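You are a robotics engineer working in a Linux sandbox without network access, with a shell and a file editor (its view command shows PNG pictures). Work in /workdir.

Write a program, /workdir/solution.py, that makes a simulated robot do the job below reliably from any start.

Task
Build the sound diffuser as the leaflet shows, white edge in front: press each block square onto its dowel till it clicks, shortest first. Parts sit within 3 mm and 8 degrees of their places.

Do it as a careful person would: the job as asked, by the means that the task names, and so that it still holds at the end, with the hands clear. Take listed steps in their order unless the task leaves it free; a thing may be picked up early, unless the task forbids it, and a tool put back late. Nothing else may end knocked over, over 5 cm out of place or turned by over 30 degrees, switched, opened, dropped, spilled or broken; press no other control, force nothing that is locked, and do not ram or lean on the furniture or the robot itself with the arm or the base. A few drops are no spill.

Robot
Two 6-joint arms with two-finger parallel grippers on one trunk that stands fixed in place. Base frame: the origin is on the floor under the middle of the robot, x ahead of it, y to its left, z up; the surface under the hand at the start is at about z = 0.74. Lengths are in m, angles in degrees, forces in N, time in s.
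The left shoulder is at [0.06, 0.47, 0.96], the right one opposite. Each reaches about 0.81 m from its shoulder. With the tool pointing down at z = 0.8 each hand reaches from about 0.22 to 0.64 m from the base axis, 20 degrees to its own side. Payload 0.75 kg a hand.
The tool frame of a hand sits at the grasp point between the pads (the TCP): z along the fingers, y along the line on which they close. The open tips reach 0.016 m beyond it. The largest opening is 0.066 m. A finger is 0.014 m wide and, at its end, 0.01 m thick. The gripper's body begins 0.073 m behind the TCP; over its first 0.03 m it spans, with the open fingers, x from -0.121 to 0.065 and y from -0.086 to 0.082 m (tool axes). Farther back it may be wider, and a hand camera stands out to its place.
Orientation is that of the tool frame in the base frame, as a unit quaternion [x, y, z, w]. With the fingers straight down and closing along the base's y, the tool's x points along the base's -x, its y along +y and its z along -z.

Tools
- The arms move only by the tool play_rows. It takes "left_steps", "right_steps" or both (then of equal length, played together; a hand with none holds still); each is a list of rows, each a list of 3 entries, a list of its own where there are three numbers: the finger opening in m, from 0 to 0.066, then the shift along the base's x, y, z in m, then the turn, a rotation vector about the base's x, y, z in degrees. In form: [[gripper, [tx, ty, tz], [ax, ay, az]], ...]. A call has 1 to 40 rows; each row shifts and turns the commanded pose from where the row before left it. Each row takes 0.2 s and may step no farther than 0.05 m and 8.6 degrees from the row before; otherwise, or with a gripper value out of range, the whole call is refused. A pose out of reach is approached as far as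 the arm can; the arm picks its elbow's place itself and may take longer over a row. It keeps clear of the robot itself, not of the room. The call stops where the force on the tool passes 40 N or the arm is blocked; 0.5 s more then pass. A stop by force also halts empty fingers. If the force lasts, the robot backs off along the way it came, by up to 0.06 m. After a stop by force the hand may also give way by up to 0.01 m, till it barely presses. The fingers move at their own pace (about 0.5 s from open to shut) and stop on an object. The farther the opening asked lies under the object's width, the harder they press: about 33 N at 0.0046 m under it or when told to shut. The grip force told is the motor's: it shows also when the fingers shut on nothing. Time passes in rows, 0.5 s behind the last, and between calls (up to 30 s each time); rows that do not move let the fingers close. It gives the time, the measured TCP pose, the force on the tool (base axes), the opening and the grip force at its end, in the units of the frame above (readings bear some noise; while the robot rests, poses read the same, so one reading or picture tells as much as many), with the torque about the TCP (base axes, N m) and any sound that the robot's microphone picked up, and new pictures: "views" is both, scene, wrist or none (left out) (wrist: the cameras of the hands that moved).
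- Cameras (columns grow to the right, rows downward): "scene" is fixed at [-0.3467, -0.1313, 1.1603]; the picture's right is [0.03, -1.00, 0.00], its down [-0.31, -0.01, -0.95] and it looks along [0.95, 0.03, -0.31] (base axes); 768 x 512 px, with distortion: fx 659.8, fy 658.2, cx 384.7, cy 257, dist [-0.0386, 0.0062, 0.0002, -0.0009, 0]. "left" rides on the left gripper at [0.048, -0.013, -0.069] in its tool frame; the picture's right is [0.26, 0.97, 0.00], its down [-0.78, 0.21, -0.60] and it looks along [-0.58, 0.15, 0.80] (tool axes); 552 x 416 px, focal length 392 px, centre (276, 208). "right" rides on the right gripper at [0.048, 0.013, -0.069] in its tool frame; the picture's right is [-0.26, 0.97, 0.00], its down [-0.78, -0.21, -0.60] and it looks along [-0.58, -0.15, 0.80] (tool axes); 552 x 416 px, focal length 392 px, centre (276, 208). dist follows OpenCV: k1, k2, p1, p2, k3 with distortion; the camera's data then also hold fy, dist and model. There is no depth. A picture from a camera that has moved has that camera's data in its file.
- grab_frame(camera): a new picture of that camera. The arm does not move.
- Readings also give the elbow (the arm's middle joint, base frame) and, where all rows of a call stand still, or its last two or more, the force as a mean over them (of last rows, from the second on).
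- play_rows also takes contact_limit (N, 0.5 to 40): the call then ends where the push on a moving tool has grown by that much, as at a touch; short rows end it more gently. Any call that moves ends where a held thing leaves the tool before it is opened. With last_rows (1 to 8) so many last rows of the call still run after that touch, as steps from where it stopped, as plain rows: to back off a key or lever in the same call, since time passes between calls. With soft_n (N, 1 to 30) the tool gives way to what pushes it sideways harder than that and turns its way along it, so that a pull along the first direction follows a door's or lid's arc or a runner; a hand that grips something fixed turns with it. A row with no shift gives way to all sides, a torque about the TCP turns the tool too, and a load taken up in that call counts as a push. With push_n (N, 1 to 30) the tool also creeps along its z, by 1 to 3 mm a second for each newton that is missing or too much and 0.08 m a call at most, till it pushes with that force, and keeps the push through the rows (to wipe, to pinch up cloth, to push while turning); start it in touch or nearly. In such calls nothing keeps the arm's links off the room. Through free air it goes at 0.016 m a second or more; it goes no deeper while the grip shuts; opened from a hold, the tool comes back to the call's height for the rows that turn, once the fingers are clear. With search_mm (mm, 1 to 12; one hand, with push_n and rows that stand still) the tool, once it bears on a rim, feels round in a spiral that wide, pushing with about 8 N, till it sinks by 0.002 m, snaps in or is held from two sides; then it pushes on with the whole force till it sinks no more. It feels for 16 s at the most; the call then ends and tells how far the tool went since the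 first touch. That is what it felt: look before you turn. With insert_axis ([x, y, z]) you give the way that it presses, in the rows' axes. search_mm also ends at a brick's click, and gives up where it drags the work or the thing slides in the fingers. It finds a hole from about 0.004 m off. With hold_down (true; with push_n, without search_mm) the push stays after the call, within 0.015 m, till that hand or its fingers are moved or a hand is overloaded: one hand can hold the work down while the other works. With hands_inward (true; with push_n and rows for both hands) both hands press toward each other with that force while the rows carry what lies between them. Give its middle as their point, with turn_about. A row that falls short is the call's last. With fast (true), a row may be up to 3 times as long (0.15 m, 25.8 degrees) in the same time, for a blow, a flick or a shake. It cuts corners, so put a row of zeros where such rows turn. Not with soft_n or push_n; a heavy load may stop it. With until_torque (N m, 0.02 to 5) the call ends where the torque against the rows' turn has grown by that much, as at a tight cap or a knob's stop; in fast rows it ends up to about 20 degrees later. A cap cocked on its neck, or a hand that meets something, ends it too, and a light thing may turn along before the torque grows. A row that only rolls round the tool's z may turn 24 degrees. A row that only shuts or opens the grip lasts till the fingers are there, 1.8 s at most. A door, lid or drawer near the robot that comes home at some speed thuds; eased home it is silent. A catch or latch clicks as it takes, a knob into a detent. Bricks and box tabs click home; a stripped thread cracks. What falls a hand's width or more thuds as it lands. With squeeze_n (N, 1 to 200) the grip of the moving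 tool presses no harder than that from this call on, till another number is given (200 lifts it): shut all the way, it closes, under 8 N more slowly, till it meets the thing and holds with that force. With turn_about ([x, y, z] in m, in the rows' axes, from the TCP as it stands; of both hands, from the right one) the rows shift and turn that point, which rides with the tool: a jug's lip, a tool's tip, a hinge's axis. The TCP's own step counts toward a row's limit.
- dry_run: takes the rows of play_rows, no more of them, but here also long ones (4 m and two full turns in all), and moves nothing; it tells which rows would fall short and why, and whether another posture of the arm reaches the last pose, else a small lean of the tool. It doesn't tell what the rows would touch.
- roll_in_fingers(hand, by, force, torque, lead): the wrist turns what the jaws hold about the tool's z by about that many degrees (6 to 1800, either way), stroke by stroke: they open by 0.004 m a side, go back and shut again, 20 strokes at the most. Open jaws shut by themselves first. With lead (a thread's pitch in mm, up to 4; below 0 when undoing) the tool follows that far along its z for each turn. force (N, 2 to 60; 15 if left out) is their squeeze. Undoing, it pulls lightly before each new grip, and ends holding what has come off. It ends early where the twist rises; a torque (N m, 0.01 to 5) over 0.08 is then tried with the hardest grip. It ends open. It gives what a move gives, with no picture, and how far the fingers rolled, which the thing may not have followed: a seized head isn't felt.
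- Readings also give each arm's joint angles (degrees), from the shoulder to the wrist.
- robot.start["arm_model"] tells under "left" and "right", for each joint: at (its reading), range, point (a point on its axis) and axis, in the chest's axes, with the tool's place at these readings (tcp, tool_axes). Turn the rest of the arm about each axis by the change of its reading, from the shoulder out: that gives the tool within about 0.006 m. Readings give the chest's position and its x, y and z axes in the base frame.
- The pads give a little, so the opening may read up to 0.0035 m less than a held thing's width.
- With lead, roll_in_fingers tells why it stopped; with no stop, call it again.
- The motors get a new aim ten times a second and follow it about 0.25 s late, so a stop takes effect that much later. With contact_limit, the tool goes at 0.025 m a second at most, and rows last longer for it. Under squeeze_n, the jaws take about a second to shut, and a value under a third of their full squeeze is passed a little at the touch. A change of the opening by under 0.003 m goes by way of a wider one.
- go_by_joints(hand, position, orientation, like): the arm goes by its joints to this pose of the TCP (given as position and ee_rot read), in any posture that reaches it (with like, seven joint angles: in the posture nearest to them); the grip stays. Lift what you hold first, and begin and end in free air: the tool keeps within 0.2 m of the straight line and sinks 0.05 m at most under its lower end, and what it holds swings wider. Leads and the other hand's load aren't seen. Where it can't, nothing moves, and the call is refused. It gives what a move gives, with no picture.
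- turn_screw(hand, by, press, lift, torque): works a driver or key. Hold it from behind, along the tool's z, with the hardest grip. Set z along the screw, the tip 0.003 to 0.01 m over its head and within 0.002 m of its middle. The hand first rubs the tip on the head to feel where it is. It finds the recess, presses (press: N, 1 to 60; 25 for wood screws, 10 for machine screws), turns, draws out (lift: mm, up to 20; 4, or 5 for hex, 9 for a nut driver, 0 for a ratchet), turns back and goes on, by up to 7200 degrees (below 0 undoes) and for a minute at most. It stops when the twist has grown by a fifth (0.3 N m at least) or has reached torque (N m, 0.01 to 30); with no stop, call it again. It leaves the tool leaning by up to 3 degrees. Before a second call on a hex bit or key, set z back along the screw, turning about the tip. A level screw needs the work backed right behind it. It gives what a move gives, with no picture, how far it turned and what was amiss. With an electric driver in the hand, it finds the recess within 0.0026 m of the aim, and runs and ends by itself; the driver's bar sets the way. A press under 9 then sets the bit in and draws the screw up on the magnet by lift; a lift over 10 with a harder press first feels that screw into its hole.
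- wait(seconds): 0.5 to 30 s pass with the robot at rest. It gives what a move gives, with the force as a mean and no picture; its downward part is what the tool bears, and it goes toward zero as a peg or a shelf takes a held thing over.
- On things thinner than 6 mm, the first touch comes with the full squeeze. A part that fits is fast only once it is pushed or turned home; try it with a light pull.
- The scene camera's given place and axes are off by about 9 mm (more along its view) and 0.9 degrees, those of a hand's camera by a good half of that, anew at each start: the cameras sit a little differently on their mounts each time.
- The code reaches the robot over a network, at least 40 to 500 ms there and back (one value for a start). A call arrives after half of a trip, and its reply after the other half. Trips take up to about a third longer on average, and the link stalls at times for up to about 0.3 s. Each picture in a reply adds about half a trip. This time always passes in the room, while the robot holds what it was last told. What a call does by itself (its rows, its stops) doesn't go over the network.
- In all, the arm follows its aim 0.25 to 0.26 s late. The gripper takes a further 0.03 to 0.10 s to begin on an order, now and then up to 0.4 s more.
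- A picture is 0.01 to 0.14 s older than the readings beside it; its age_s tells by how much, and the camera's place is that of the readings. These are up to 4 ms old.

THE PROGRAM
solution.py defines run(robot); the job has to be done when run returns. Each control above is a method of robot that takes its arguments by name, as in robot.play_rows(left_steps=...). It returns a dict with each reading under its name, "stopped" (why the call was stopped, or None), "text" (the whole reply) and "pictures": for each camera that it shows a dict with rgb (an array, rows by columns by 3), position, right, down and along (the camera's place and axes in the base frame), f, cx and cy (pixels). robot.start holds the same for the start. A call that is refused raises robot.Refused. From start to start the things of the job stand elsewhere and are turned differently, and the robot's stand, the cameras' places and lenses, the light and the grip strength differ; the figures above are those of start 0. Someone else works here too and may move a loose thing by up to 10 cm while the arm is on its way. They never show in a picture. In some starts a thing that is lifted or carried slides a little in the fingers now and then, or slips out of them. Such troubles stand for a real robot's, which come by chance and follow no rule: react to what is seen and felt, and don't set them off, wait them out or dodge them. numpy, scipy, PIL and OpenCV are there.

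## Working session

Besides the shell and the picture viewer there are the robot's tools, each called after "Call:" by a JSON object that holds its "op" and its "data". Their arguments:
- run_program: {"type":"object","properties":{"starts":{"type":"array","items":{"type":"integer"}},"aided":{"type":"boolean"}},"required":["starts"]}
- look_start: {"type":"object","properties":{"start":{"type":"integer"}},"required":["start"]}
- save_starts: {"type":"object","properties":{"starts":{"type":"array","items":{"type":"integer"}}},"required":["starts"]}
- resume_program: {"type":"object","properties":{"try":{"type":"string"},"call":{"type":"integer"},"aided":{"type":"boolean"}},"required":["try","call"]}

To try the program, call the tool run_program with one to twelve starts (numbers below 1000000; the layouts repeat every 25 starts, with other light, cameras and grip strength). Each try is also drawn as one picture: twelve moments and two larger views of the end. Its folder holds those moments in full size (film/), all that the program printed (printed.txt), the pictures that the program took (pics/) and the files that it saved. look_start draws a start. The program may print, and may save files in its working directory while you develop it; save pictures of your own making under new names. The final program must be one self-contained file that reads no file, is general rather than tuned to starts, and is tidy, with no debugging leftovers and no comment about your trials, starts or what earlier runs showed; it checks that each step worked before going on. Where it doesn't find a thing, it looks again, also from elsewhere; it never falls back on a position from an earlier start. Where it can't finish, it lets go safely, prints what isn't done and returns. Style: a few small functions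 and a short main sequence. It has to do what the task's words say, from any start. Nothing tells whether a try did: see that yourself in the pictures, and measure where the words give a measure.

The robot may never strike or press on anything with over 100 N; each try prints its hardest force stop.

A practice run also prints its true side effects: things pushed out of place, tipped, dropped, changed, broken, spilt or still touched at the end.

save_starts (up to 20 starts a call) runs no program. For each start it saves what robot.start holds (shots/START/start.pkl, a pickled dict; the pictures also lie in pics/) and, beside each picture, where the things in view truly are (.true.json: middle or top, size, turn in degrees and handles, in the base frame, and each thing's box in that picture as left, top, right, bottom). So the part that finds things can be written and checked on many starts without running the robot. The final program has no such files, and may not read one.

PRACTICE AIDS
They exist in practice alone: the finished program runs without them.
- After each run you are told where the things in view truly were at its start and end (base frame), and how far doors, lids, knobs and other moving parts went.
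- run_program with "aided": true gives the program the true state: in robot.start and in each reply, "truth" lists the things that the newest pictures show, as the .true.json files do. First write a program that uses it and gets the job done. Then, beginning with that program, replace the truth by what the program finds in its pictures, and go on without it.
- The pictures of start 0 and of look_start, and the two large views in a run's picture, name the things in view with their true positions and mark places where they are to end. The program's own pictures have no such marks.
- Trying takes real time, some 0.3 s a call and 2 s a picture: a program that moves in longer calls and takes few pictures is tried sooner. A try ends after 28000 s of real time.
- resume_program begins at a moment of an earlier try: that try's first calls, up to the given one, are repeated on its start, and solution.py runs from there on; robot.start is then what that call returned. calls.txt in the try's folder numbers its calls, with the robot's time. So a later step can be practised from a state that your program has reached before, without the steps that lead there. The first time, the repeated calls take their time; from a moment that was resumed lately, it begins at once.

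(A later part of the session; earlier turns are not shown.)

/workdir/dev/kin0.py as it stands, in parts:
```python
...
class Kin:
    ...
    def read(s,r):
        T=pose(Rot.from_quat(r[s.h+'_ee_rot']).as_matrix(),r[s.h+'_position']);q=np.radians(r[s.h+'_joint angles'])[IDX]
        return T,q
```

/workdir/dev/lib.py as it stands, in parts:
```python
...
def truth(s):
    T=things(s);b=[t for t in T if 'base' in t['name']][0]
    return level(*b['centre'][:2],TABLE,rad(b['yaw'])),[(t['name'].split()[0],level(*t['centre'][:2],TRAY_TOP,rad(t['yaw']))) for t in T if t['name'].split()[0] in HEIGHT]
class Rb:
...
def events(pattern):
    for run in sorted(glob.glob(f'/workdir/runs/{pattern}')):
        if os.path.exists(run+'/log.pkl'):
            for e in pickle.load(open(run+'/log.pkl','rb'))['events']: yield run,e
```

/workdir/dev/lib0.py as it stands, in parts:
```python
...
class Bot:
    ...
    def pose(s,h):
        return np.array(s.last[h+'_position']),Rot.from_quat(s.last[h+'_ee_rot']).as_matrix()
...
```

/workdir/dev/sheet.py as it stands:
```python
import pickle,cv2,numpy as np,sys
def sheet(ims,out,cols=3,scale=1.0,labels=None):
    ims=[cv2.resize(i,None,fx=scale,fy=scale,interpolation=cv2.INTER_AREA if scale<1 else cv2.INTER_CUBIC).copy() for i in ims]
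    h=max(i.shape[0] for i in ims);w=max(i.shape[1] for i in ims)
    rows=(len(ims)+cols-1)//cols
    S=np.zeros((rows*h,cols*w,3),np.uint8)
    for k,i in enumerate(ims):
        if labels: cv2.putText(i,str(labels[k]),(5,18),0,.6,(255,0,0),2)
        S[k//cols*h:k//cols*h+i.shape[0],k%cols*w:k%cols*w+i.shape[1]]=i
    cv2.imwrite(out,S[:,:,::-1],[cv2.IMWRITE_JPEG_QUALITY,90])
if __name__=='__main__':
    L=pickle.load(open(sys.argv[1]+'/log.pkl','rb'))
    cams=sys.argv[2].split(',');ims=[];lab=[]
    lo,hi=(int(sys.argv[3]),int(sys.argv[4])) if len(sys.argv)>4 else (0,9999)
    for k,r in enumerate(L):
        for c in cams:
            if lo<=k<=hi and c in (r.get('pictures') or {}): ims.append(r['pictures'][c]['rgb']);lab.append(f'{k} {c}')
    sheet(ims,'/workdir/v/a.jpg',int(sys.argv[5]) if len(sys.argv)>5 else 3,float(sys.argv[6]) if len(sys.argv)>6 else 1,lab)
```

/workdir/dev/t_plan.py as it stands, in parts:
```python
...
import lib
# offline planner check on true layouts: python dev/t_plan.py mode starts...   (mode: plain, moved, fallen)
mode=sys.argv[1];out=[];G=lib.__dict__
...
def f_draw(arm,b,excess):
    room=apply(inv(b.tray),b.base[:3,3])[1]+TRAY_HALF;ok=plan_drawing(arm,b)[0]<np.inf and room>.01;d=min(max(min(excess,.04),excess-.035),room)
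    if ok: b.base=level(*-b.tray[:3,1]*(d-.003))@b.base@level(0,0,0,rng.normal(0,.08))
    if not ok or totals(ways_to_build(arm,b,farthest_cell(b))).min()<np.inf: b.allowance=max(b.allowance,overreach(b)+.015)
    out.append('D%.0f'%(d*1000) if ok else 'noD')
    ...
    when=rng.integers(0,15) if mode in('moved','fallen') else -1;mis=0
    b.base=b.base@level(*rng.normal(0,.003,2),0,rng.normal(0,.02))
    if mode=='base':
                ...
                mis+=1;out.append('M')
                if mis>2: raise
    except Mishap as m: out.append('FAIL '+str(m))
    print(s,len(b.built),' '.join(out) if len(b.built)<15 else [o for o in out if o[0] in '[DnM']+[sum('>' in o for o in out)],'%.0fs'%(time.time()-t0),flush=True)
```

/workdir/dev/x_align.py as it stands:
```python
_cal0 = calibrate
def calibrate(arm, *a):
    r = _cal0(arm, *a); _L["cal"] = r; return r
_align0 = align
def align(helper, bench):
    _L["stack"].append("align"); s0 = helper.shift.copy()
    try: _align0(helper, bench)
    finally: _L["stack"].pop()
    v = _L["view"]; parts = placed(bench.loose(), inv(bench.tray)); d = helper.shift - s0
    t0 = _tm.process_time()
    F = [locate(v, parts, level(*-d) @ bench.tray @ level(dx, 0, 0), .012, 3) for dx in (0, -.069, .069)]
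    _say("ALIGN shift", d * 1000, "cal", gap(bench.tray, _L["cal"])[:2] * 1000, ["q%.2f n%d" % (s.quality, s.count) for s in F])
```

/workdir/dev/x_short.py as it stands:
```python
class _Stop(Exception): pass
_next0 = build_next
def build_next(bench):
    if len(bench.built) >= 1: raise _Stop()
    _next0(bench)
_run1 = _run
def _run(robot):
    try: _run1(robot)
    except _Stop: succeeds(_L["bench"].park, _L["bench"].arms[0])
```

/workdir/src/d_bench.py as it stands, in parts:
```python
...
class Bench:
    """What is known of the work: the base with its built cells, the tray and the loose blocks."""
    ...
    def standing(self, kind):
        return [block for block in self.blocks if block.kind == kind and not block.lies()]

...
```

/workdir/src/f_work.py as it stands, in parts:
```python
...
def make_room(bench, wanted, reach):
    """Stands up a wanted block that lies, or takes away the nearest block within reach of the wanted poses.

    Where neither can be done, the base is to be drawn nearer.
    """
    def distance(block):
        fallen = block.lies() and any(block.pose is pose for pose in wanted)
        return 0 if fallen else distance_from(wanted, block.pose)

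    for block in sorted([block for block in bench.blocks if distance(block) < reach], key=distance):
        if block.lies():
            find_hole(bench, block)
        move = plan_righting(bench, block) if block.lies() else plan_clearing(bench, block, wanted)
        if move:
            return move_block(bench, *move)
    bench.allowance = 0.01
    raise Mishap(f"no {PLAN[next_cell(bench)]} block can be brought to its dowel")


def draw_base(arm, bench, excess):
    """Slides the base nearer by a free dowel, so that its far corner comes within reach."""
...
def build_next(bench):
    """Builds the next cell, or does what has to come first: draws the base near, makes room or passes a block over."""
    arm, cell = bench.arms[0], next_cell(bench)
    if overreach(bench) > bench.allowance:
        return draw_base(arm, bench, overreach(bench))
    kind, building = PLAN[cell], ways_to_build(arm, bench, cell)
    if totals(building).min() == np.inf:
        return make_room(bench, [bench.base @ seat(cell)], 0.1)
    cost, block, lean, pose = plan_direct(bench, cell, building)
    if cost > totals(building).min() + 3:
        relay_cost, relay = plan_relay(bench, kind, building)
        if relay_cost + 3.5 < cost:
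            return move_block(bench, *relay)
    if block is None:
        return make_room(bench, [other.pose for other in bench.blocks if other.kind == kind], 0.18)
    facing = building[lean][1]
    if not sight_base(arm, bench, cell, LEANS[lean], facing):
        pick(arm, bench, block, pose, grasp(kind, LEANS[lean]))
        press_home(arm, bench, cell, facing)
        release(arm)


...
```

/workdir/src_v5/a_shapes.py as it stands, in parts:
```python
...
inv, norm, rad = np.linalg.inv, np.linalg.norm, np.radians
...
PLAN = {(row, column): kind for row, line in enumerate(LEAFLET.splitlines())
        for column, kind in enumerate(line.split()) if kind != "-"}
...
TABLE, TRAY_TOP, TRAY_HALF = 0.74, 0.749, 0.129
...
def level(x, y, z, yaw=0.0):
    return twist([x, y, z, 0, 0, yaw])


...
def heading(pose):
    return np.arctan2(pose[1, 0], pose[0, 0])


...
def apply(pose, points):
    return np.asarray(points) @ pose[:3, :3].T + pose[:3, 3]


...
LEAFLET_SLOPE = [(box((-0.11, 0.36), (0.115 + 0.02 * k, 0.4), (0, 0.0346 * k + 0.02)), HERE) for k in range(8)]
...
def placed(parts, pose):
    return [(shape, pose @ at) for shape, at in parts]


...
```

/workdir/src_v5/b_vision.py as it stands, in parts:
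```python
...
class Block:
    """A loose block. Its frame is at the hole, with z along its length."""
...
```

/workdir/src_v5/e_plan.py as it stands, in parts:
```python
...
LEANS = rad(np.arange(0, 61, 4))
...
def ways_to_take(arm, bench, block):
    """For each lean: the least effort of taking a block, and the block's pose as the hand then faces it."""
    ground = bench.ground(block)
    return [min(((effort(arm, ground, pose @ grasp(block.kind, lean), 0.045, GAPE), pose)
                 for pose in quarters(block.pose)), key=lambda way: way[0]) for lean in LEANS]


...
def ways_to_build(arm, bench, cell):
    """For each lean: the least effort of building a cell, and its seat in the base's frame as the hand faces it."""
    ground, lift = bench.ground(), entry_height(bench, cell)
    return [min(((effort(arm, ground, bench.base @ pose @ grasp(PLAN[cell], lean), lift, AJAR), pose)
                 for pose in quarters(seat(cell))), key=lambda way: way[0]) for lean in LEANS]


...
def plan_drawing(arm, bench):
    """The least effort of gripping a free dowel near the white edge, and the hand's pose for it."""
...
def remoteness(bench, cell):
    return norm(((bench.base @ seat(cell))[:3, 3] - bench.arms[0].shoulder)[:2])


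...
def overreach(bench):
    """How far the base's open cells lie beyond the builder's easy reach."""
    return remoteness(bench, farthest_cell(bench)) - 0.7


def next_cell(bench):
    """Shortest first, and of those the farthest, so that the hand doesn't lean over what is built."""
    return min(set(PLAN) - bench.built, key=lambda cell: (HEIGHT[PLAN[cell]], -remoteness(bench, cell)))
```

```bash
cd /workdir; cat src/c_arm.py; grep -n "draw\|MISHAP\|make_room\|pick " runs/031_start231/log.txt | head -30
```

```text
# Moving

JOINTS = [0, 1, 3, 4, 5, 6]
PLAY = rad([0.22, 0.8, 0.36, 0.03, 0.03, 0.1])  # how far friction holds each joint behind its command
ERROR_SPREAD = np.r_[rad([1, 0.8, 0.8, 2, 1.5, 2.5]), [0.001] * 3, [0.005] * 3]
LINK, HAND, STRETCH = 0.303, 0.2, 0.585
CLEARANCE, MARGIN, TOUCH = 0.018, 0.014, 10


class Arm:
    """One arm, moved and read in true poses: its joints' offsets and its camera's mount are measured."""

    def __init__(self, robot, side):
        self.robot, self.side, self.reply = robot, side, robot.start
        model, chest = robot.start["arm_model"][side], np.array(robot.start["chest position"])
        self.zero, self.points = rad(model["at"])[JOINTS], np.array(model["point"])[JOINTS] + chest
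        self.axes = np.array([axis / norm(axis) for axis in np.array(model["axis"])[JOINTS]])
        self.home = frame(model["tcp"] + chest, Rotation.from_matrix(np.transpose(model["tool_axes"])).as_matrix())
        self.shoulder, self.errors, self.shift, self.calibrated = self.points[1], np.zeros(12), np.zeros(3), False
        self.lag, self.strain, self.ahead = np.zeros(6), np.zeros(6), 0.0
        self.grip, self.load, self.held, self.sounds, self.popped_at = OPEN, None, HERE, [], np.zeros(3)
        self.angles, self.failures = self.read_angles(), []
        picture = robot.start["pictures"][side]
        axes = Rotation.from_matrix(np.transpose([picture[name] for name in ("right", "down", "along")]))
        nominal = inv(self.tool()) @ frame(picture["position"], axes.as_matrix())
        self.mount = find_mount(picture, nominal, self.reading("gripper_width"))

    def forward(self, angles):
        """The tool's pose at these joint angles, and its Jacobian."""
        pose, axes, points = HERE, [], []
        for angle, point, axis in zip(angles - self.zero, self.points, self.axes):
            axes.append(pose[:3, :3] @ axis)
            points.append(apply(pose, point))
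            turn = cv2.Rodrigues(axis * angle)[0]
            pose = pose @ frame(point - turn @ point, turn)
        pose = pose @ self.home
        return pose, np.hstack([np.cross(axes, pose[:3, 3] - np.array(points)), axes]).T

    def inverse(self, goal, angles):
        for _ in range(40):
            pose, jacobian = self.forward(angles)
            step = np.linalg.solve(jacobian.T @ jacobian + 1e-5 * np.eye(6), jacobian.T @ gap(goal, pose))
            angles = angles + step / max(1, abs(step).max() / 0.3)
            if abs(step).max() < 1e-4:
                break
        return angles

    def reading(self, name):
        return self.reply[f"{self.side}_{name}"]

    def read_angles(self):
        read = frame(self.reading("position") + self.shift, Rotation.from_quat(self.reading("ee_rot")).as_matrix())
        return self.inverse(read, rad(self.reading("joint angles"))[JOINTS])

    def tool(self, angles=None, errors=None):
        angles, errors = self.angles if angles is None else angles, self.errors if errors is None else errors
        return self.forward(angles + errors[:6])[0] @ twist(errors[6:])

    def wrist(self, pose):
        """From the shoulder to the wrist."""
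        return pose[:3, 3] - HAND * pose[:3, 2] - self.shoulder

    def azimuth(self, pose):
        return np.arctan2(*self.wrist(pose)[1::-1])

    def roll(self, pose):
        """How far the camera looks to the left of the line from the shoulder."""
        return wrapped(np.arctan2(-pose[0, 1], pose[1, 1]) - self.azimuth(pose))

    def reaches(self, pose):
        """Whether the arm gets there without straightening its elbow, or its wrist as the hand leans over."""
        wrist = self.wrist(pose)
        off_trunk = norm((wrist + self.shoulder)[:2]) > 0.225 and apply(pose, (-0.121, 0, -0.09))[0] > 0.21
        if not (off_trunk and 0.25 < norm(wrist) < STRETCH):
            return False
        slope = np.arcsin(wrist[2] / norm(wrist)) - np.arccos(norm(wrist) / (2 * LINK))
        back, aside, along = np.r_[np.cos(slope) * wrist[:2] / norm(wrist[:2]), np.sin(slope)] @ pose[:3, :3]
        bend = np.arccos(along) if back * np.cos(self.roll(pose)) < 0 else np.arcsin(abs(aside))
        return rad(17) < bend < rad(120) and abs(self.roll(pose)) < rad(140)

    @contextmanager
    def trying(self, pose):
        """The hand's pose for a step is remembered if the step fails."""
        self.failures.append(pose)
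        yield
        self.failures.pop()

    def has_given_up(self, pose):
        return sum(norm((pose - failed) * (1, 1, 1, 15)) < 0.35 for failed in self.failures) > 1

    def drawn_in(self, pose):
        """The pose, shifted level toward the shoulder as far as is needed to reach it."""
        wrist = self.wrist(pose)
        share = np.sqrt(max((STRETCH + 0.007) ** 2 - wrist[2] ** 2, 0)) / norm(wrist[:2])
        return level(*wrist[:2] * min(share - 1, 0), 0) @ pose

    def play(self, steps, **options):
        rows = [[self.grip, step[:3].tolist(), np.degrees(step[3:]).tolist()] for step in steps]
        try:
            self.reply = self.robot.play_rows(**{f"{self.side}_steps": rows}, **options)
        except self.robot.Refused as refusal:
            raise Mishap(refusal) from refusal
        self.angles = self.read_angles()
        heard = re.findall("snap|pop", str(self.reply.get("heard")))
        self.sounds += heard
        if "pop" in heard:
            self.popped_at = (self.tool() @ self.held)[:3, 3]
        if self.reply["stopped"]:
            self.lag, self.strain, self.ahead = np.zeros(6), np.zeros(6), 0.0
        if self.load and abs(self.reading("gripper_width") - SIDE) > 0.006:
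            self.load = None
            raise Mishap("the block is not in the fingers")
        if self.reply["stopped"] and "search_mm" not in options:
            raise Mishap(self.reply["stopped"])

    def follow(self, poses, pace=0.03, rest=0, **options):
        """Moves through poses, and gives the joint angles aimed at. A joint that turns back first crosses its play."""
        angles, steps = self.angles, []
        aim = self.forward(angles + self.lag + self.strain)[0]
        self.strain, self.ahead = np.zeros(6), 0.0
        for pose in poses:
            goal = self.drawn_in(pose) @ inv(twist(self.errors[6:]))
            start, angles = angles, self.inverse(goal, angles + self.errors[:6]) - self.errors[:6]
            lag = np.where(abs(angles - start) > rad(0.08), np.sign(angles - start) * PLAY, self.lag)
            for stop in [start, angles] if not steps and (lag != self.lag).any() else [angles]:
                last, aim = aim, self.forward(stop + lag)[0]
                way = gap(aim, last)
                count = int(max(norm(way[:3]) / (0.03 if stop is start else pace), norm(way[3:]) / rad(7.5))) + 1
                steps += [way / count] * count
            self.lag = lag
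        steps += [np.zeros(6)] * rest
        while len(steps) > 40:
            self.play(steps[:35])
            steps = steps[35:]
        self.play(steps, **options)
        return angles

    def expect_free(self):
        if self.reading("ft_force")[2] > TOUCH:
            raise Mishap(f"the {self.side} hand has come down on something")

    def push(self, pose):
        """Steps toward a pose, keeping up the push: the command stays ahead by what the hand falls short."""
        strain, ahead, self.strain = self.strain, self.ahead, np.zeros(6)
        aimed = self.follow([pose], pace=0.008)
        self.ahead = max(0, ahead + self.tool()[2, 3] - pose[2, 3])
        self.strain = (strain + aimed - self.angles) * (self.ahead > 0.002)

    def ease(self, keep):
        """Takes the push off, but for so much of the command's lead."""
        if self.ahead > keep + 0.001:
            self.play([DOWN * (keep - self.ahead)])
        self.strain, self.ahead = np.zeros(6), 0.0

    def set_grip(self, opening):
        self.grip = opening
        self.play([np.zeros(6)] * 3)

    def view(self):
        if self.side not in (self.reply.get("pictures") or {}):
            self.play([np.zeros(6)], views="wrist")
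        view = View(self.reply["pictures"][self.side], self.tool() @ self.mount)
        view.mask_fingers(self.tool(), self.reading("gripper_width"))
        return view

    def height_over(self, goal):
        return (self.tool() @ self.held - goal)[2, 3]

    def clicked(self, since):
        """A block snaps as it takes hold, and pops as it comes loose."""
        return self.sounds[since:][-1:] == ["snap"]

    def outer_points(self):
        points = hand_points(max(self.grip, SIDE))
        if self.load:
            corners = BLOCK[self.load].corners
            points = np.vstack([points, apply(self.held, (corners + corners[:, None]).reshape(-1, 3) / 2)])
        return points

    def travel(self, goal, ground, **options):
        """Goes over what stands in the way, then gently down to the goal or as near above it as is clear."""
        start, goal, points = self.tool(), self.drawn_in(goal), self.outer_points()
        swing = self.roll(goal) - self.roll(start) + self.azimuth(goal) - self.azimuth(start)
        way = gap(moved(goal, np.r_[0, 0, 0, 0, 0, -swing]), start)
        count = int(max(norm(way[:3]) / 0.025, (norm(way[3:]) + abs(swing)) / rad(7))) + 2
        poses = [self.drawn_in(moved(moved(start, share * way), np.r_[0, 0, 0, 0, 0, share * swing]))
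                 for share in np.linspace(0, 1, count)]
        line, clouds = np.array([pose[2, 3] for pose in poses]), [apply(pose, points) for pose in poses]
        least = line + CLEARANCE - [min(ground.headroom(at, MARGIN), at[:, 2].min() - ground.ceiling) for at in clouds]
        spread = np.max([least, np.r_[least[1:], 0], np.r_[0, least[:-1]]], 0)
        hump = np.minimum(np.maximum.accumulate(spread), np.maximum.accumulate(spread[::-1])[::-1])
        path = [raised(pose, max(lift, 0)) for pose, lift in zip(poses, hump - line)]
        path = path[:1] * 2 * int(hump[0] > line[0]) + path[1:]
        end = raised(goal, max(CLEARANCE - ground.headroom(clouds[-1], MARGIN), 0))
        drop = path[-1][2, 3] - end[2, 3]
        for height in np.linspace(drop, 0, max(int(drop / CLEARANCE), 0) + 2)[1:-1]:
            self.follow(path + [raised(end, height)])
            self.expect_free()
            path = []
        self.follow(path + [end], rest=3 if options else 1, **options)
        self.expect_free()
        if norm(gap(self.drawn_in(end), self.tool())[:3]) > 0.03:
            raise Mishap(f"the {self.side} arm fell short")

    def displace(self, shift):
        """Shifts the arm's model, so that it sees things where the other arm does."""
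        self.shift, self.points, self.home = self.shift + shift, self.points + shift, level(*shift) @ self.home
        self.shoulder = self.points[1]

    def calibrate(self, sightings, target, swing):
        """Fits the errors to sightings (joint angles, fit in the tool frame) of a level thing. Gives its pose."""
        floor = np.diag(np.square([0.0005] * 3 + [0.003] * 3))
        weights = [np.linalg.cholesky(inv(inv(seen.information + np.eye(6)) + floor)).T for _, seen in sightings]
        spread = np.r_[ERROR_SPREAD, 0.05, 0.05, 0.0005, swing]

        def misfit(x):
            back = inv(target @ level(*(x * spread)[12:]))
            return np.concatenate([x] + [weight @ untwist(back @ self.tool(angles, (x * spread)[:12]) @ seen.pose)
                                         for (angles, seen), weight in zip(sightings, weights)])

        start = np.r_[self.errors / ERROR_SPREAD, np.zeros(4)]
        x = least_squares(misfit, start, loss="soft_l1", f_scale=2, ftol=1e-4, max_nfev=20).x * spread
        self.errors = x[:12]
        return target @ level(*x[12:])
50:[23 t=121]    MISHAP the base is not where it was
74:[33 t=181]  pick right short (437.9 -135.8 749.0 y42.9 t0.0) lean 16 roll 2
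105:[64 t=237]  pick right short (390.6 -85.5 749.0 y43.1 t0.0) lean 16 roll -7
135:[94 t=291]  pick right short (344.1 -35.7 749.0 y42.9 t0.0) lean 16 roll -16
166:[124 t=349]  pick right short (297.1 14.2 749.0 y42.9 t0.0) lean 16 roll -23
196:[154 t=407]  pick right low (487.0 -89.8 749.0 y42.9 t0.0) lean 24 roll 1
228:[183 t=459]  pick right low (439.7 -39.9 749.0 y43.3 t0.0) lean 16 roll -6
259:[210 t=508]  pick right low (394.5 11.4 749.0 y43.0 t0.0) lean 16 roll -14
290:[237 t=558]  pick right low (347.6 61.9 749.0 y43.3 t0.0) lean 16 roll -20
321:[265 t=611]  pick right tall (538.2 -42.2 749.0 y42.8 t0.0) lean 20 roll 1
356:[295 t=663]  pick right tall (492.1 8.9 749.0 y42.9 t0.0) lean 20 roll -6
390:[324 t=712]  pick right tall (447.0 60.3 749.0 y42.7 t0.0) lean 24 roll -13
429:[358 t=768]  pick right tall (399.3 110.6 749.0 y42.9 t0.0) lean 28 roll -20
463:[386 t=818]  pick right long (545.3 57.4 749.0 y42.9 t0.0) lean 44 roll -6
520:[425 t=878]    pick left long (499.5 108.8 749.0 y-47.2 t0.0) lean 16 roll -9
547:[448 t=929]  pick right long (444.1 8.7 749.0 y43.1 t0.0) lean 16 roll -9
598:[487 t=990]    pick left long (450.7 159.0 749.0 y-46.6 t0.0) lean 16 roll -10
619:[503 t=1032]  pick right long (445.5 10.4 749.0 y43.1 t0.0) lean 16 roll -9
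```

```bash
cd /workdir; cat > dev/t_stuck.py <<'E'
from lib import *
import lib
run=sys.argv[1]
ev=[e for r,e in events(run)]
e=[e for e in ev if e['tray'] is not None and len(e['blocks'])>=15][1]
b=Bench(Rb(6));b.base=e['base'];b.tray=e['tray'];b.blocks=[Block(k,p) for k,p in e['blocks']];b.surveyed=True
b.leaflet=placed(LEAFLET_SLOPE,level(*b.base[:3,3],heading(b.tray)))
arm=b.arms[0];print(arm.shoulder,'over',overreach(b),'base',b.base[:3,3],truth(6)[0][:3,3],np.degrees(heading(truth(6)[0])))
for cell in sorted(PLAN):
    w=ways_to_build(arm,b,cell)
    print(cell,PLAN[cell],'%.3f'%remoteness(b,cell),[int(np.degrees(l)) for l,(c,_) in zip(LEANS,w) if c<np.inf])
for k in b.standing('short'):
    w=ways_to_take(arm,b,k);print(k.pose[:3,3],[int(np.degrees(l)) for l,(c,_) in zip(LEANS,w) if c<np.inf])
print(next_cell(b),plan_drawing(arm,b)[0],apply(inv(b.tray), b.base[:3, 3])[1] + TRAY_HALF)
E
cd dev; python t_stuck.py 034_start231
```

```text
[ 0.06 -0.47  0.96] over 0.007403441078425832 base [ 0.62 -0.18  0.74] [ 0.61 -0.17  0.74] -34.00000000000001
(0, 0) tall 0.654 [24, 28, 32, 36, 40, 44, 48, 52, 56, 59]
(0, 1) low 0.670 [32, 36, 40, 44, 48, 52, 56, 59]
(0, 2) short 0.688 [36, 40, 44, 48, 52, 56]
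(0, 3) low 0.707 [48, 52, 56, 59]
(1, 0) short 0.617 [12, 16, 20, 24, 28, 32, 36, 40, 44, 48, 52, 56]
(1, 1) tall 0.634 [20, 24, 28, 32, 36, 40, 44, 48, 52, 56, 59]
(1, 2) long 0.653 [28, 32, 36, 40, 44, 48, 52, 56, 59]
(1, 3) tall 0.673 [36, 40, 44, 48, 52, 56, 59]
(2, 0) long 0.581 [8, 12, 16, 20, 24, 28, 32, 36, 40, 44, 48, 52, 56, 59]
(2, 2) low 0.618 [16, 20, 24, 28, 32, 36, 40, 44, 48, 52, 56, 59]
(2, 3) long 0.640 [28, 32, 36, 40, 44, 48, 52, 56, 59]
(3, 0) low 0.545 [0, 4, 8, 12, 16, 20, 24, 28, 32, 36, 40, 44, 48, 52, 56, 59]
(3, 1) short 0.563 [0, 4, 8, 12, 16, 20, 24, 28, 32, 36, 40, 44, 48, 52, 56, 59]
(3, 2) tall 0.584 [4, 8, 12, 16, 20, 24, 28, 32, 36, 40, 44, 48, 52, 56, 59]
(3, 3) short 0.607 [12, 16, 20, 24, 28, 32, 36, 40, 44, 48, 52, 56, 59]
[ 0.34 -0.04  0.75] [0, 4, 8, 12, 16, 20, 24, 28]
[ 0.39 -0.09  0.75] [0, 4, 8, 12, 16, 20, 24]
[ 0.44 -0.14  0.75] [0, 4, 8, 12, 16, 20, 24]
[0.3  0.01 0.75] [0, 4, 8, 12, 16, 20, 24, 28]
(0, 2) 0.19519339969102445 0.12422020099526687
```

```bash
cd /workdir; cp -r src src_v6pre; python - <<'E'
import re
p='src/f_work.py';s=open(p).read()
s=s.replace("    bench.allowance = 0.01\n","    bench.allowance = -0.02\n")
s=s.replace("return draw_base(arm, bench, overreach(bench))","return draw_base(arm, bench, overreach(bench) - min(bench.allowance, 0))")
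open(p,'w').write(s)
p='dev/t_plan.py';s=open(p).read()
s=s.replace("d=min(max(min(excess,.04),excess-.035),room)","d=min(max(min(excess,b.leeway),excess-.035,.01),room)")
s=s.replace("    if ok: b.base=","    if ok: b.leeway-=d-.003;b.base=")
s=s.replace("rng.normal(0,.003,2),0,rng.normal(0,.02))","rng.normal(0,.005,2),0,rng.normal(0,.02));out.append('[o%.0f]'%(overreach(b)*1000))")
s=s.replace("if mis>2: raise","if mis>5: raise")
open(p,'w').write(s)
E
cd dev; (timeout 560 python t_plan.py plain $(seq 0 12) > /tmp/p1.txt &  timeout 560 python t_plan.py plain $(seq 13 24) > /tmp/p2.txt; wait); cat /tmp/p1.txt /tmp/p2.txt
```

```text
0 15 ['[o-24]', 1] 11s
1 15 ['[o-41]', 4] 11s
2 15 ['[o-22]', 3] 13s
3 15 ['[o-17]', 5] 12s
4 15 ['[o11]', 4] 10s
5 15 ['[o25]', 10] 13s
6 15 ['[o19]', 1] 8s
7 15 ['[o-40]', 4] 11s
8 15 ['[o62]', 'D46', 6] 14s
9 15 ['[o-29]', 1] 8s
10 15 ['[o-79]', 1] 8s
11 15 ['[o-9]', 1] 9s
12 15 ['[o-3]', 9] 14s
13 15 ['[o-6]', 9] 16s
14 15 ['[o18]', 10] 14s
15 15 ['[o-21]', 4] 11s
16 15 ['[o66]', 'D46', 9] 13s
17 15 ['[o0]', 1] 7s
18 15 ['[o-52]', 1] 7s
19 15 ['[o-25]', 1] 7s
20 15 ['[o-46]', 2] 12s
21 15 ['[o51]', 'D46', 10] 14s
22 15 ['[o-9]', 7] 14s
23 15 ['[o44]', 'D44', 6] 13s
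24 15 ['[o16]', 8] 15s
```

```bash
cd /workdir/dev; sed -i "s/' '.join(out) if len(b.built)<15 else/' '.join(out) if len(b.built)<15 or os.environ.get('V') else/" t_plan.py; (V=1 timeout 560 python t_plan.py plain 6 31 56 81 106 131 156 181 206 > /tmp/p1.txt &  V=1 timeout 560 python t_plan.py plain 17 42 67 92 11 36 61 86 8 33 58 > /tmp/p2.txt; wait); cat /tmp/p1.txt /tmp/p2.txt; grep -n "pick \|survey" -A1 ../runs/034_start206/log.txt | cut -c1-400 | head -20; grep -n "missing" -A1 ../runs/034_start231/log.txt | cut -c1-400 | head -4
```

```text
6 15 [o19] 40 16 16 16 48 36 20 16 40 32 28 32 44 48 l16>3,0 16 8s
31 15 [o10] 36 16 16 16 48 32 16 16 40 28 24 32 44 48 l16>3,0 16 7s
56 15 [o10] 36 16 16 16 48 32 16 16 40 28 24 32 44 48 l16>3,0 16 8s
81 15 [o14] 40 16 16 16 48 32 16 16 40 32 28 32 44 48 l16>3,0 16 8s
106 15 [o13] 40 16 16 16 48 32 16 16 40 32 28 32 44 48 l16>3,0 16 8s
131 15 [o14] 40 16 16 16 48 32 16 16 40 32 28 32 44 48 l16>3,0 16 8s
156 15 [o9] 36 16 16 16 48 32 16 16 36 28 24 32 44 48 l16>3,0 16 8s
181 15 [o2] 36 16 16 16 44 28 16 16 36 28 24 32 44 48 l16>3,0 16 7s
206 15 [o11] 40 16 16 16 48 32 16 16 40 28 28 32 44 48 l16>3,0 16 8s
17 15 [o0] 32 20 16 16 36 32 16 16 36 28 28 28 40 44 l16>3,0 16 8s
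42 15 [o-6] 36 16 16 16 36 32 16 16 32 28 24 28 40 44 l16>3,0 16 8s
67 15 [o-3] 36 20 16 16 36 32 16 16 36 28 24 28 40 44 l16>3,0 16 7s
92 15 [o-11] 36 20 16 16 32 32 16 16 32 24 24 28 40 l16>3,3 20 l16>3,0 16 11s
11 15 [o-9] 32 16 16 16 36 28 16 16 28 28 24 28 40 44 l16>3,0 16 9s
36 15 [o-20] 28 16 16 16 32 24 16 16 28 24 24 28 40 44 l16>3,0 16 8s
61 15 [o-21] 28 16 16 16 32 24 16 16 24 24 24 28 40 44 l16>3,0 16 8s
86 15 [o-20] 28 16 16 16 32 24 16 16 24 24 24 28 40 44 l16>3,0 16 7s
8 15 [o62] D46 40 20 16 20 48 36 32 44 52 l16>7,-7 36 l16>7,-7 28 l16>7,-7 20 l16>7,-3 36 l16>7,-3 32 l16>7,-7 24 13s
33 15 [o71] D46 44 20 16 16 56 40 36 36 52 l16>7,-7 36 l16>7,-7 32 l16>7,-7 20 l16>7,-3 40 l16>7,-3 40 l16>7,-7 24 9s
58 15 [o71] D46 40 24 16 20 48 40 32 44 l20>7,-7 40 l16>7,-7 36 l16>7,-7 32 l16>7,-7 20 l16>7,-3 36 l16>7,-3 32 l16>7,-7 24 12s
20:[7 t=41]  survey 
21-[8 t=49]    picture 8 right
--
49:[23 t=167]  pick right short (439.2 -138.9 749.0 y131.8 t0.0) lean 36 roll 105
50-[23 t=167]    sight_block 
23:[9 t=64]   -> missing {} tray (443.6 9.8 740.0 y-47.1 t0.0)
24-        short(344 -37 749) short(391 -86 749) short(438 -137 749) short(297 14 749) tall(399 110 749) low(395 11 749) long(449 156 749) low(348 62 749) tall(447 60 749) tall(493 9 749) low(441 -39 749) long(544 56 749) long(498 108 749) tall(539 -43 749) low(488 -90 749)
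--
101:[45 t=206]   -> missing {} tray (443.6 9.8 740.0 y-47.1 t0.0)
```

```bash
cd /workdir; python dev/build.py dev/x_align.py dev/x_short.py; tail -5 solution.py; cat dev/build.py
```

```text
1601 lines
    _next0(bench)
_run1 = _run
def _run(robot):
    try: _run1(robot)
    except _Stop: succeeds(_L["bench"].park, _L["bench"].arms[0])
import sys,glob
src='\n\n'.join(open(f).read() for f in sorted(glob.glob('/workdir/src/[a-y]_*.py')))
if 'final' not in sys.argv:
    src+='\n\n'+open('/workdir/src/z_debug.py').read()
    for a in sys.argv[1:]: src+='\n\n'+open(a).read()
compile(src,'solution.py','exec')
open('/workdir/solution.py','w').write(src);print(len(src.splitlines()),'lines')
```

Call:
{"op": "run_program", "data": {"starts": [231,133,256,281,158,183]}}

```text
start 231: the program ran to its end; ended at 290 s after 94 calls; force stops 0; side effects: none; picture: runs/035_start231/film.png
truly, at the start (base frame, m): diffuser base middle [0.611, -0.168, 0.761], turned -34.0 degrees; low block middle [0.341, 0.071, 0.774], turned -47.0 degrees; short block middle [0.29, 0.023, 0.761], turned -47.0 degrees; tall block middle [0.391, 0.118, 0.786], turned -47.0 degrees; short block middle [0.338, -0.027, 0.761], turned -47.0 degrees; long block middle [0.441, 0.165, 0.799], turned -47.0 degrees; low block middle [0.388, 0.02, 0.774], turned -47.0 degrees; long block middle [0.488, 0.115, 0.799], turned -47.0 degrees; short block middle [0.385, -0.077, 0.761], turned -47.0 degrees; tall block middle [0.438, 0.068, 0.786], turned -47.0 degrees; long block middle [0.536, 0.065, 0.799], turned -47.0 degrees; tall block middle [0.485, 0.017, 0.786], turned -47.0 degrees; tall block middle [0.533, -0.033, 0.786], turned -47.0 degrees; low block middle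 [0.435, -0.03, 0.774], turned -47.0 degrees; short block middle [0.432, -0.127, 0.761], turned -47.0 degrees; low block middle [0.482, -0.08, 0.774], turned -47.0 degrees
truly, at the end (base frame, m): diffuser base middle [0.596, -0.185, 0.761], turned -39.0 degrees; low block middle [0.341, 0.071, 0.774], turned -47.0 degrees; short block middle [0.29, 0.023, 0.761], turned -47.0 degrees; tall block middle [0.576, 0.01, 0.786], turned -137.0 degrees; short block middle [0.649, -0.151, 0.781], turned -39.0 degrees; long block middle [0.441, 0.165, 0.799], turned -47.0 degrees; low block middle [0.388, 0.02, 0.774], turned -47.0 degrees; long block middle [0.488, 0.115, 0.799], turned -47.0 degrees; short block middle [0.385, -0.077, 0.761], turned -47.0 degrees; tall block middle [0.438, 0.068, 0.786], turned -47.0 degrees; long block middle [0.536, 0.065, 0.799], turned -47.0 degrees; tall block middle [0.485, 0.017, 0.786], turned -47.0 degrees; tall block middle [0.533, -0.033, 0.786], turned -47.0 degrees; low block middle [0.435, -0.03, 0.774], turned -47.0 degrees; short block middle [0.432, -0.127, 0.761], turned -47.0 degrees; low block middle [0.482, -0.08, 0.774], turned -47.0 degrees
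Trouble: no short block can be brought to its dowel

start 133: the program ran to its end; ended at 383 s after 113 calls; force stops 0; side effects: none; picture: runs/035_start133/film.png
truly, at the start (base frame, m): diffuser base middle [0.634, -0.081, 0.761], turned -33.0 degrees; low block middle [0.375, 0.17, 0.774], turned -44.0 degrees; short block middle [0.327, 0.121, 0.761], turned -44.0 degrees; tall block middle [0.423, 0.22, 0.786], turned -44.0 degrees; short block middle [0.376, 0.073, 0.761], turned -44.0 degrees; long block middle [0.472, 0.269, 0.799], turned -44.0 degrees; low block middle [0.424, 0.122, 0.774], turned -44.0 degrees; long block middle [0.521, 0.221, 0.799], turned -44.0 degrees; short block middle [0.425, 0.024, 0.761], turned -44.0 degrees; tall block middle [0.473, 0.171, 0.786], turned -44.0 degrees; long block middle [0.57, 0.172, 0.799], turned -44.0 degrees; tall block middle [0.522, 0.123, 0.786], turned -44.0 degrees; tall block middle [0.571, 0.075, 0.786], turned -44.0 degrees; low block middle [0.474, 0.074, 0.774], turned -44.0 degrees; short block middle [0.475, -0.024, 0.761], turned -44.0 degrees; low block middle [0.523, 0.025, 0.774], turned -44.0 degrees
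truly, at the end (base frame, m): diffuser base middle [0.596, -0.116, 0.761], turned -44.0 degrees; low block middle [0.375, 0.17, 0.774], turned -44.0 degrees; short block middle [0.327, 0.121, 0.761], turned -44.0 degrees; tall block middle [0.423, 0.22, 0.786], turned -44.0 degrees; short block middle [0.652, -0.087, 0.781], turned -44.0 degrees; long block middle [0.472, 0.269, 0.799], turned -44.0 degrees; low block middle [0.424, 0.122, 0.774], turned -44.0 degrees; long block middle [0.521, 0.221, 0.799], turned -44.0 degrees; short block middle [0.425, 0.024, 0.761], turned -44.0 degrees; tall block middle [0.473, 0.171, 0.786], turned -44.0 degrees; long block middle [0.57, 0.172, 0.799], turned -44.0 degrees; tall block middle [0.614, 0.124, 0.786], turned -135.0 degrees; tall block middle [0.571, 0.075, 0.786], turned -44.0 degrees; low block middle [0.474, 0.074, 0.774], turned -44.0 degrees; short block middle [0.475, -0.024, 0.761], turned -44.0 degrees; low block middle [0.523, 0.025, 0.774], turned -44.0 degrees
Trouble: no short block can be brought to its dowel

start 256: the program ran to its end; ended at 217 s after 51 calls; force stops 0; side effects: none; picture: runs/035_start256/film.png
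truly, at the start (base frame, m): diffuser base middle [0.611, -0.168, 0.761], turned -34.0 degrees; low block middle [0.341, 0.071, 0.774], turned -47.0 degrees; short block middle [0.29, 0.023, 0.761], turned -47.0 degrees; tall block middle [0.391, 0.118, 0.786], turned -47.0 degrees; short block middle [0.338, -0.027, 0.761], turned -47.0 degrees; long block middle [0.441, 0.165, 0.799], turned -47.0 degrees; low block middle [0.388, 0.02, 0.774], turned -47.0 degrees; long block middle [0.488, 0.115, 0.799], turned -47.0 degrees; short block middle [0.385, -0.077, 0.761], turned -47.0 degrees; tall block middle [0.438, 0.068, 0.786], turned -47.0 degrees; long block middle [0.536, 0.065, 0.799], turned -47.0 degrees; tall block middle [0.485, 0.017, 0.786], turned -47.0 degrees; tall block middle [0.533, -0.033, 0.786], turned -47.0 degrees; low block middle [0.435, -0.03, 0.774], turned -47.0 degrees; short block middle [0.432, -0.127, 0.761], turned -47.0 degrees; low block middle [0.482, -0.08, 0.774], turned -47.0 degrees
truly, at the end (base frame, m): diffuser base middle [0.612, -0.168, 0.761], turned -34.0 degrees; low block middle [0.341, 0.071, 0.774], turned -47.0 degrees; short block middle [0.29, 0.023, 0.761], turned -47.0 degrees; tall block middle [0.391, 0.118, 0.786], turned -47.0 degrees; short block middle [0.338, -0.027, 0.761], turned -47.0 degrees; long block middle [0.441, 0.165, 0.799], turned -47.0 degrees; low block middle [0.388, 0.02, 0.774], turned -47.0 degrees; long block middle [0.488, 0.115, 0.799], turned -47.0 degrees; short block middle [0.385, -0.077, 0.761], turned -47.0 degrees; tall block middle [0.438, 0.068, 0.786], turned -47.0 degrees; long block middle [0.536, 0.065, 0.799], turned -47.0 degrees; tall block middle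 [0.485, 0.017, 0.786], turned -47.0 degrees; tall block middle [0.533, -0.033, 0.786], turned -47.0 degrees; low block middle [0.435, -0.03, 0.774], turned -47.0 degrees; short block middle [0.662, -0.129, 0.781], turned -124.0 degrees; low block middle [0.482, -0.08, 0.774], turned -47.0 degrees

start 281: the program ran to its end; ended at 273 s after 92 calls; force stops 0; side effects: none; picture: runs/035_start281/film.png
truly, at the start (base frame, m): diffuser base middle [0.611, -0.168, 0.761], turned -34.0 degrees; low block middle [0.341, 0.071, 0.774], turned -47.0 degrees; short block middle [0.29, 0.023, 0.761], turned -47.0 degrees; tall block middle [0.391, 0.118, 0.786], turned -47.0 degrees; short block middle [0.338, -0.027, 0.761], turned -47.0 degrees; long block middle [0.441, 0.165, 0.799], turned -47.0 degrees; low block middle [0.388, 0.02, 0.774], turned -47.0 degrees; long block middle [0.488, 0.115, 0.799], turned -47.0 degrees; short block middle [0.385, -0.077, 0.761], turned -47.0 degrees; tall block middle [0.438, 0.068, 0.786], turned -47.0 degrees; long block middle [0.536, 0.065, 0.799], turned -47.0 degrees; tall block middle [0.485, 0.017, 0.786], turned -47.0 degrees; tall block middle [0.533, -0.033, 0.786], turned -47.0 degrees; low block middle [0.435, -0.03, 0.774], turned -47.0 degrees; short block middle [0.432, -0.127, 0.761], turned -47.0 degrees; low block middle [0.482, -0.08, 0.774], turned -47.0 degrees
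truly, at the end (base frame, m): diffuser base middle [0.586, -0.252, 0.761], turned -35.0 degrees; low block middle [0.341, 0.071, 0.774], turned -47.0 degrees; short block middle [0.29, 0.023, 0.761], turned -47.0 degrees; tall block middle [0.579, 0.016, 0.786], turned -136.0 degrees; short block middle [0.338, -0.027, 0.761], turned -47.0 degrees; long block middle [0.441, 0.165, 0.799], turned -47.0 degrees; low block middle [0.388, 0.02, 0.774], turned -47.0 degrees; long block middle [0.488, 0.115, 0.799], turned -47.0 degrees; short block middle [0.385, -0.077, 0.761], turned -47.0 degrees; tall block middle [0.438, 0.068, 0.786], turned -47.0 degrees; long block middle [0.536, 0.065, 0.799], turned -46.0 degrees; tall block middle [0.485, 0.017, 0.786], turned -47.0 degrees; tall block middle [0.533, -0.033, 0.786], turned -47.0 degrees; low block middle [0.435, -0.03, 0.774], turned -47.0 degrees; short block middle [0.636, -0.215, 0.781], turned -35.0 degrees; low block middle [0.482, -0.08, 0.774], turned -47.0 degrees
Trouble: no short block can be brought to its dowel

start 158: the program ran to its end; ended at 264 s after 68 calls; force stops 0; side effects: none; picture: runs/035_start158/film.png
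truly, at the start (base frame, m): diffuser base middle [0.634, -0.081, 0.761], turned -33.0 degrees; low block middle [0.375, 0.17, 0.774], turned -44.0 degrees; short block middle [0.327, 0.121, 0.761], turned -44.0 degrees; tall block middle [0.423, 0.22, 0.786], turned -44.0 degrees; short block middle [0.376, 0.073, 0.761], turned -44.0 degrees; long block middle [0.472, 0.269, 0.799], turned -44.0 degrees; low block middle [0.424, 0.122, 0.774], turned -44.0 degrees; long block middle [0.521, 0.221, 0.799], turned -44.0 degrees; short block middle [0.425, 0.024, 0.761], turned -44.0 degrees; tall block middle [0.473, 0.171, 0.786], turned -44.0 degrees; long block middle [0.57, 0.172, 0.799], turned -44.0 degrees; tall block middle [0.522, 0.123, 0.786], turned -44.0 degrees; tall block middle [0.571, 0.075, 0.786], turned -44.0 degrees; low block middle [0.474, 0.074, 0.774], turned -44.0 degrees; short block middle [0.475, -0.024, 0.761], turned -44.0 degrees; low block middle [0.523, 0.025, 0.774], turned -44.0 degrees
truly, at the end (base frame, m): diffuser base middle [0.604, -0.113, 0.761], turned -42.0 degrees; low block middle [0.375, 0.17, 0.774], turned -44.0 degrees; short block middle [0.327, 0.121, 0.761], turned -44.0 degrees; tall block middle [0.423, 0.22, 0.786], turned -44.0 degrees; short block middle [0.66, -0.082, 0.781], turned -43.0 degrees; long block middle [0.472, 0.269, 0.799], turned -44.0 degrees; low block middle [0.424, 0.122, 0.774], turned -44.0 degrees; long block middle [0.521, 0.221, 0.799], turned -44.0 degrees; short block middle [0.425, 0.024, 0.761], turned -44.0 degrees; tall block middle [0.473, 0.171, 0.786], turned -44.0 degrees; long block middle [0.57, 0.172, 0.799], turned -44.0 degrees; tall block middle [0.522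, 0.123, 0.786], turned -44.0 degrees; tall block middle [0.571, 0.075, 0.786], turned -44.0 degrees; low block middle [0.474, 0.074, 0.774], turned -44.0 degrees; short block middle [0.475, -0.024, 0.761], turned -44.0 degrees; low block middle [0.523, 0.025, 0.774], turned -44.0 degrees

start 183: the program ran to its end; ended at 336 s after 117 calls; force stops 0; side effects: none; picture: runs/035_start183/film.png
truly, at the start (base frame, m): diffuser base middle [0.634, -0.081, 0.761], turned -33.0 degrees; low block middle [0.375, 0.17, 0.774], turned -44.0 degrees; short block middle [0.327, 0.121, 0.761], turned -44.0 degrees; tall block middle [0.423, 0.22, 0.786], turned -44.0 degrees; short block middle [0.376, 0.073, 0.761], turned -44.0 degrees; long block middle [0.472, 0.269, 0.799], turned -44.0 degrees; low block middle [0.424, 0.122, 0.774], turned -44.0 degrees; long block middle [0.521, 0.221, 0.799], turned -44.0 degrees; short block middle [0.425, 0.024, 0.761], turned -44.0 degrees; tall block middle [0.473, 0.171, 0.786], turned -44.0 degrees; long block middle [0.57, 0.172, 0.799], turned -44.0 degrees; tall block middle [0.522, 0.123, 0.786], turned -44.0 degrees; tall block middle [0.571, 0.075, 0.786], turned -44.0 degrees; low block middle [0.474, 0.074, 0.774], turned -44.0 degrees; short block middle [0.475, -0.024, 0.761], turned -44.0 degrees; low block middle [0.523, 0.025, 0.774], turned -44.0 degrees
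truly, at the end (base frame, m): diffuser base middle [0.597, -0.12, 0.761], turned -44.0 degrees; low block middle [0.375, 0.17, 0.774], turned -44.0 degrees; short block middle [0.327, 0.121, 0.761], turned -44.0 degrees; tall block middle [0.614, 0.123, 0.786], turned -135.0 degrees; short block middle [0.653, -0.09, 0.781], turned -44.0 degrees; long block middle [0.472, 0.269, 0.799], turned -44.0 degrees; low block middle [0.424, 0.122, 0.774], turned -44.0 degrees; long block middle [0.521, 0.221, 0.799], turned -44.0 degrees; short block middle [0.425, 0.024, 0.761], turned -44.0 degrees; tall block middle [0.473, 0.171, 0.786], turned -44.0 degrees; long block middle [0.57, 0.172, 0.799], turned -44.0 degrees; tall block middle [0.522, 0.123, 0.786], turned -44.0 degrees; tall block middle [0.571, 0.075, 0.786], turned -44.0 degrees; low block middle [0.474, 0.074, 0.774], turned -44.0 degrees; short block middle [0.475, -0.024, 0.761], turned -44.0 degrees; low block middle [0.523, 0.025, 0.774], turned -44.0 degrees
Trouble: no short block can be brought to its dowel
```

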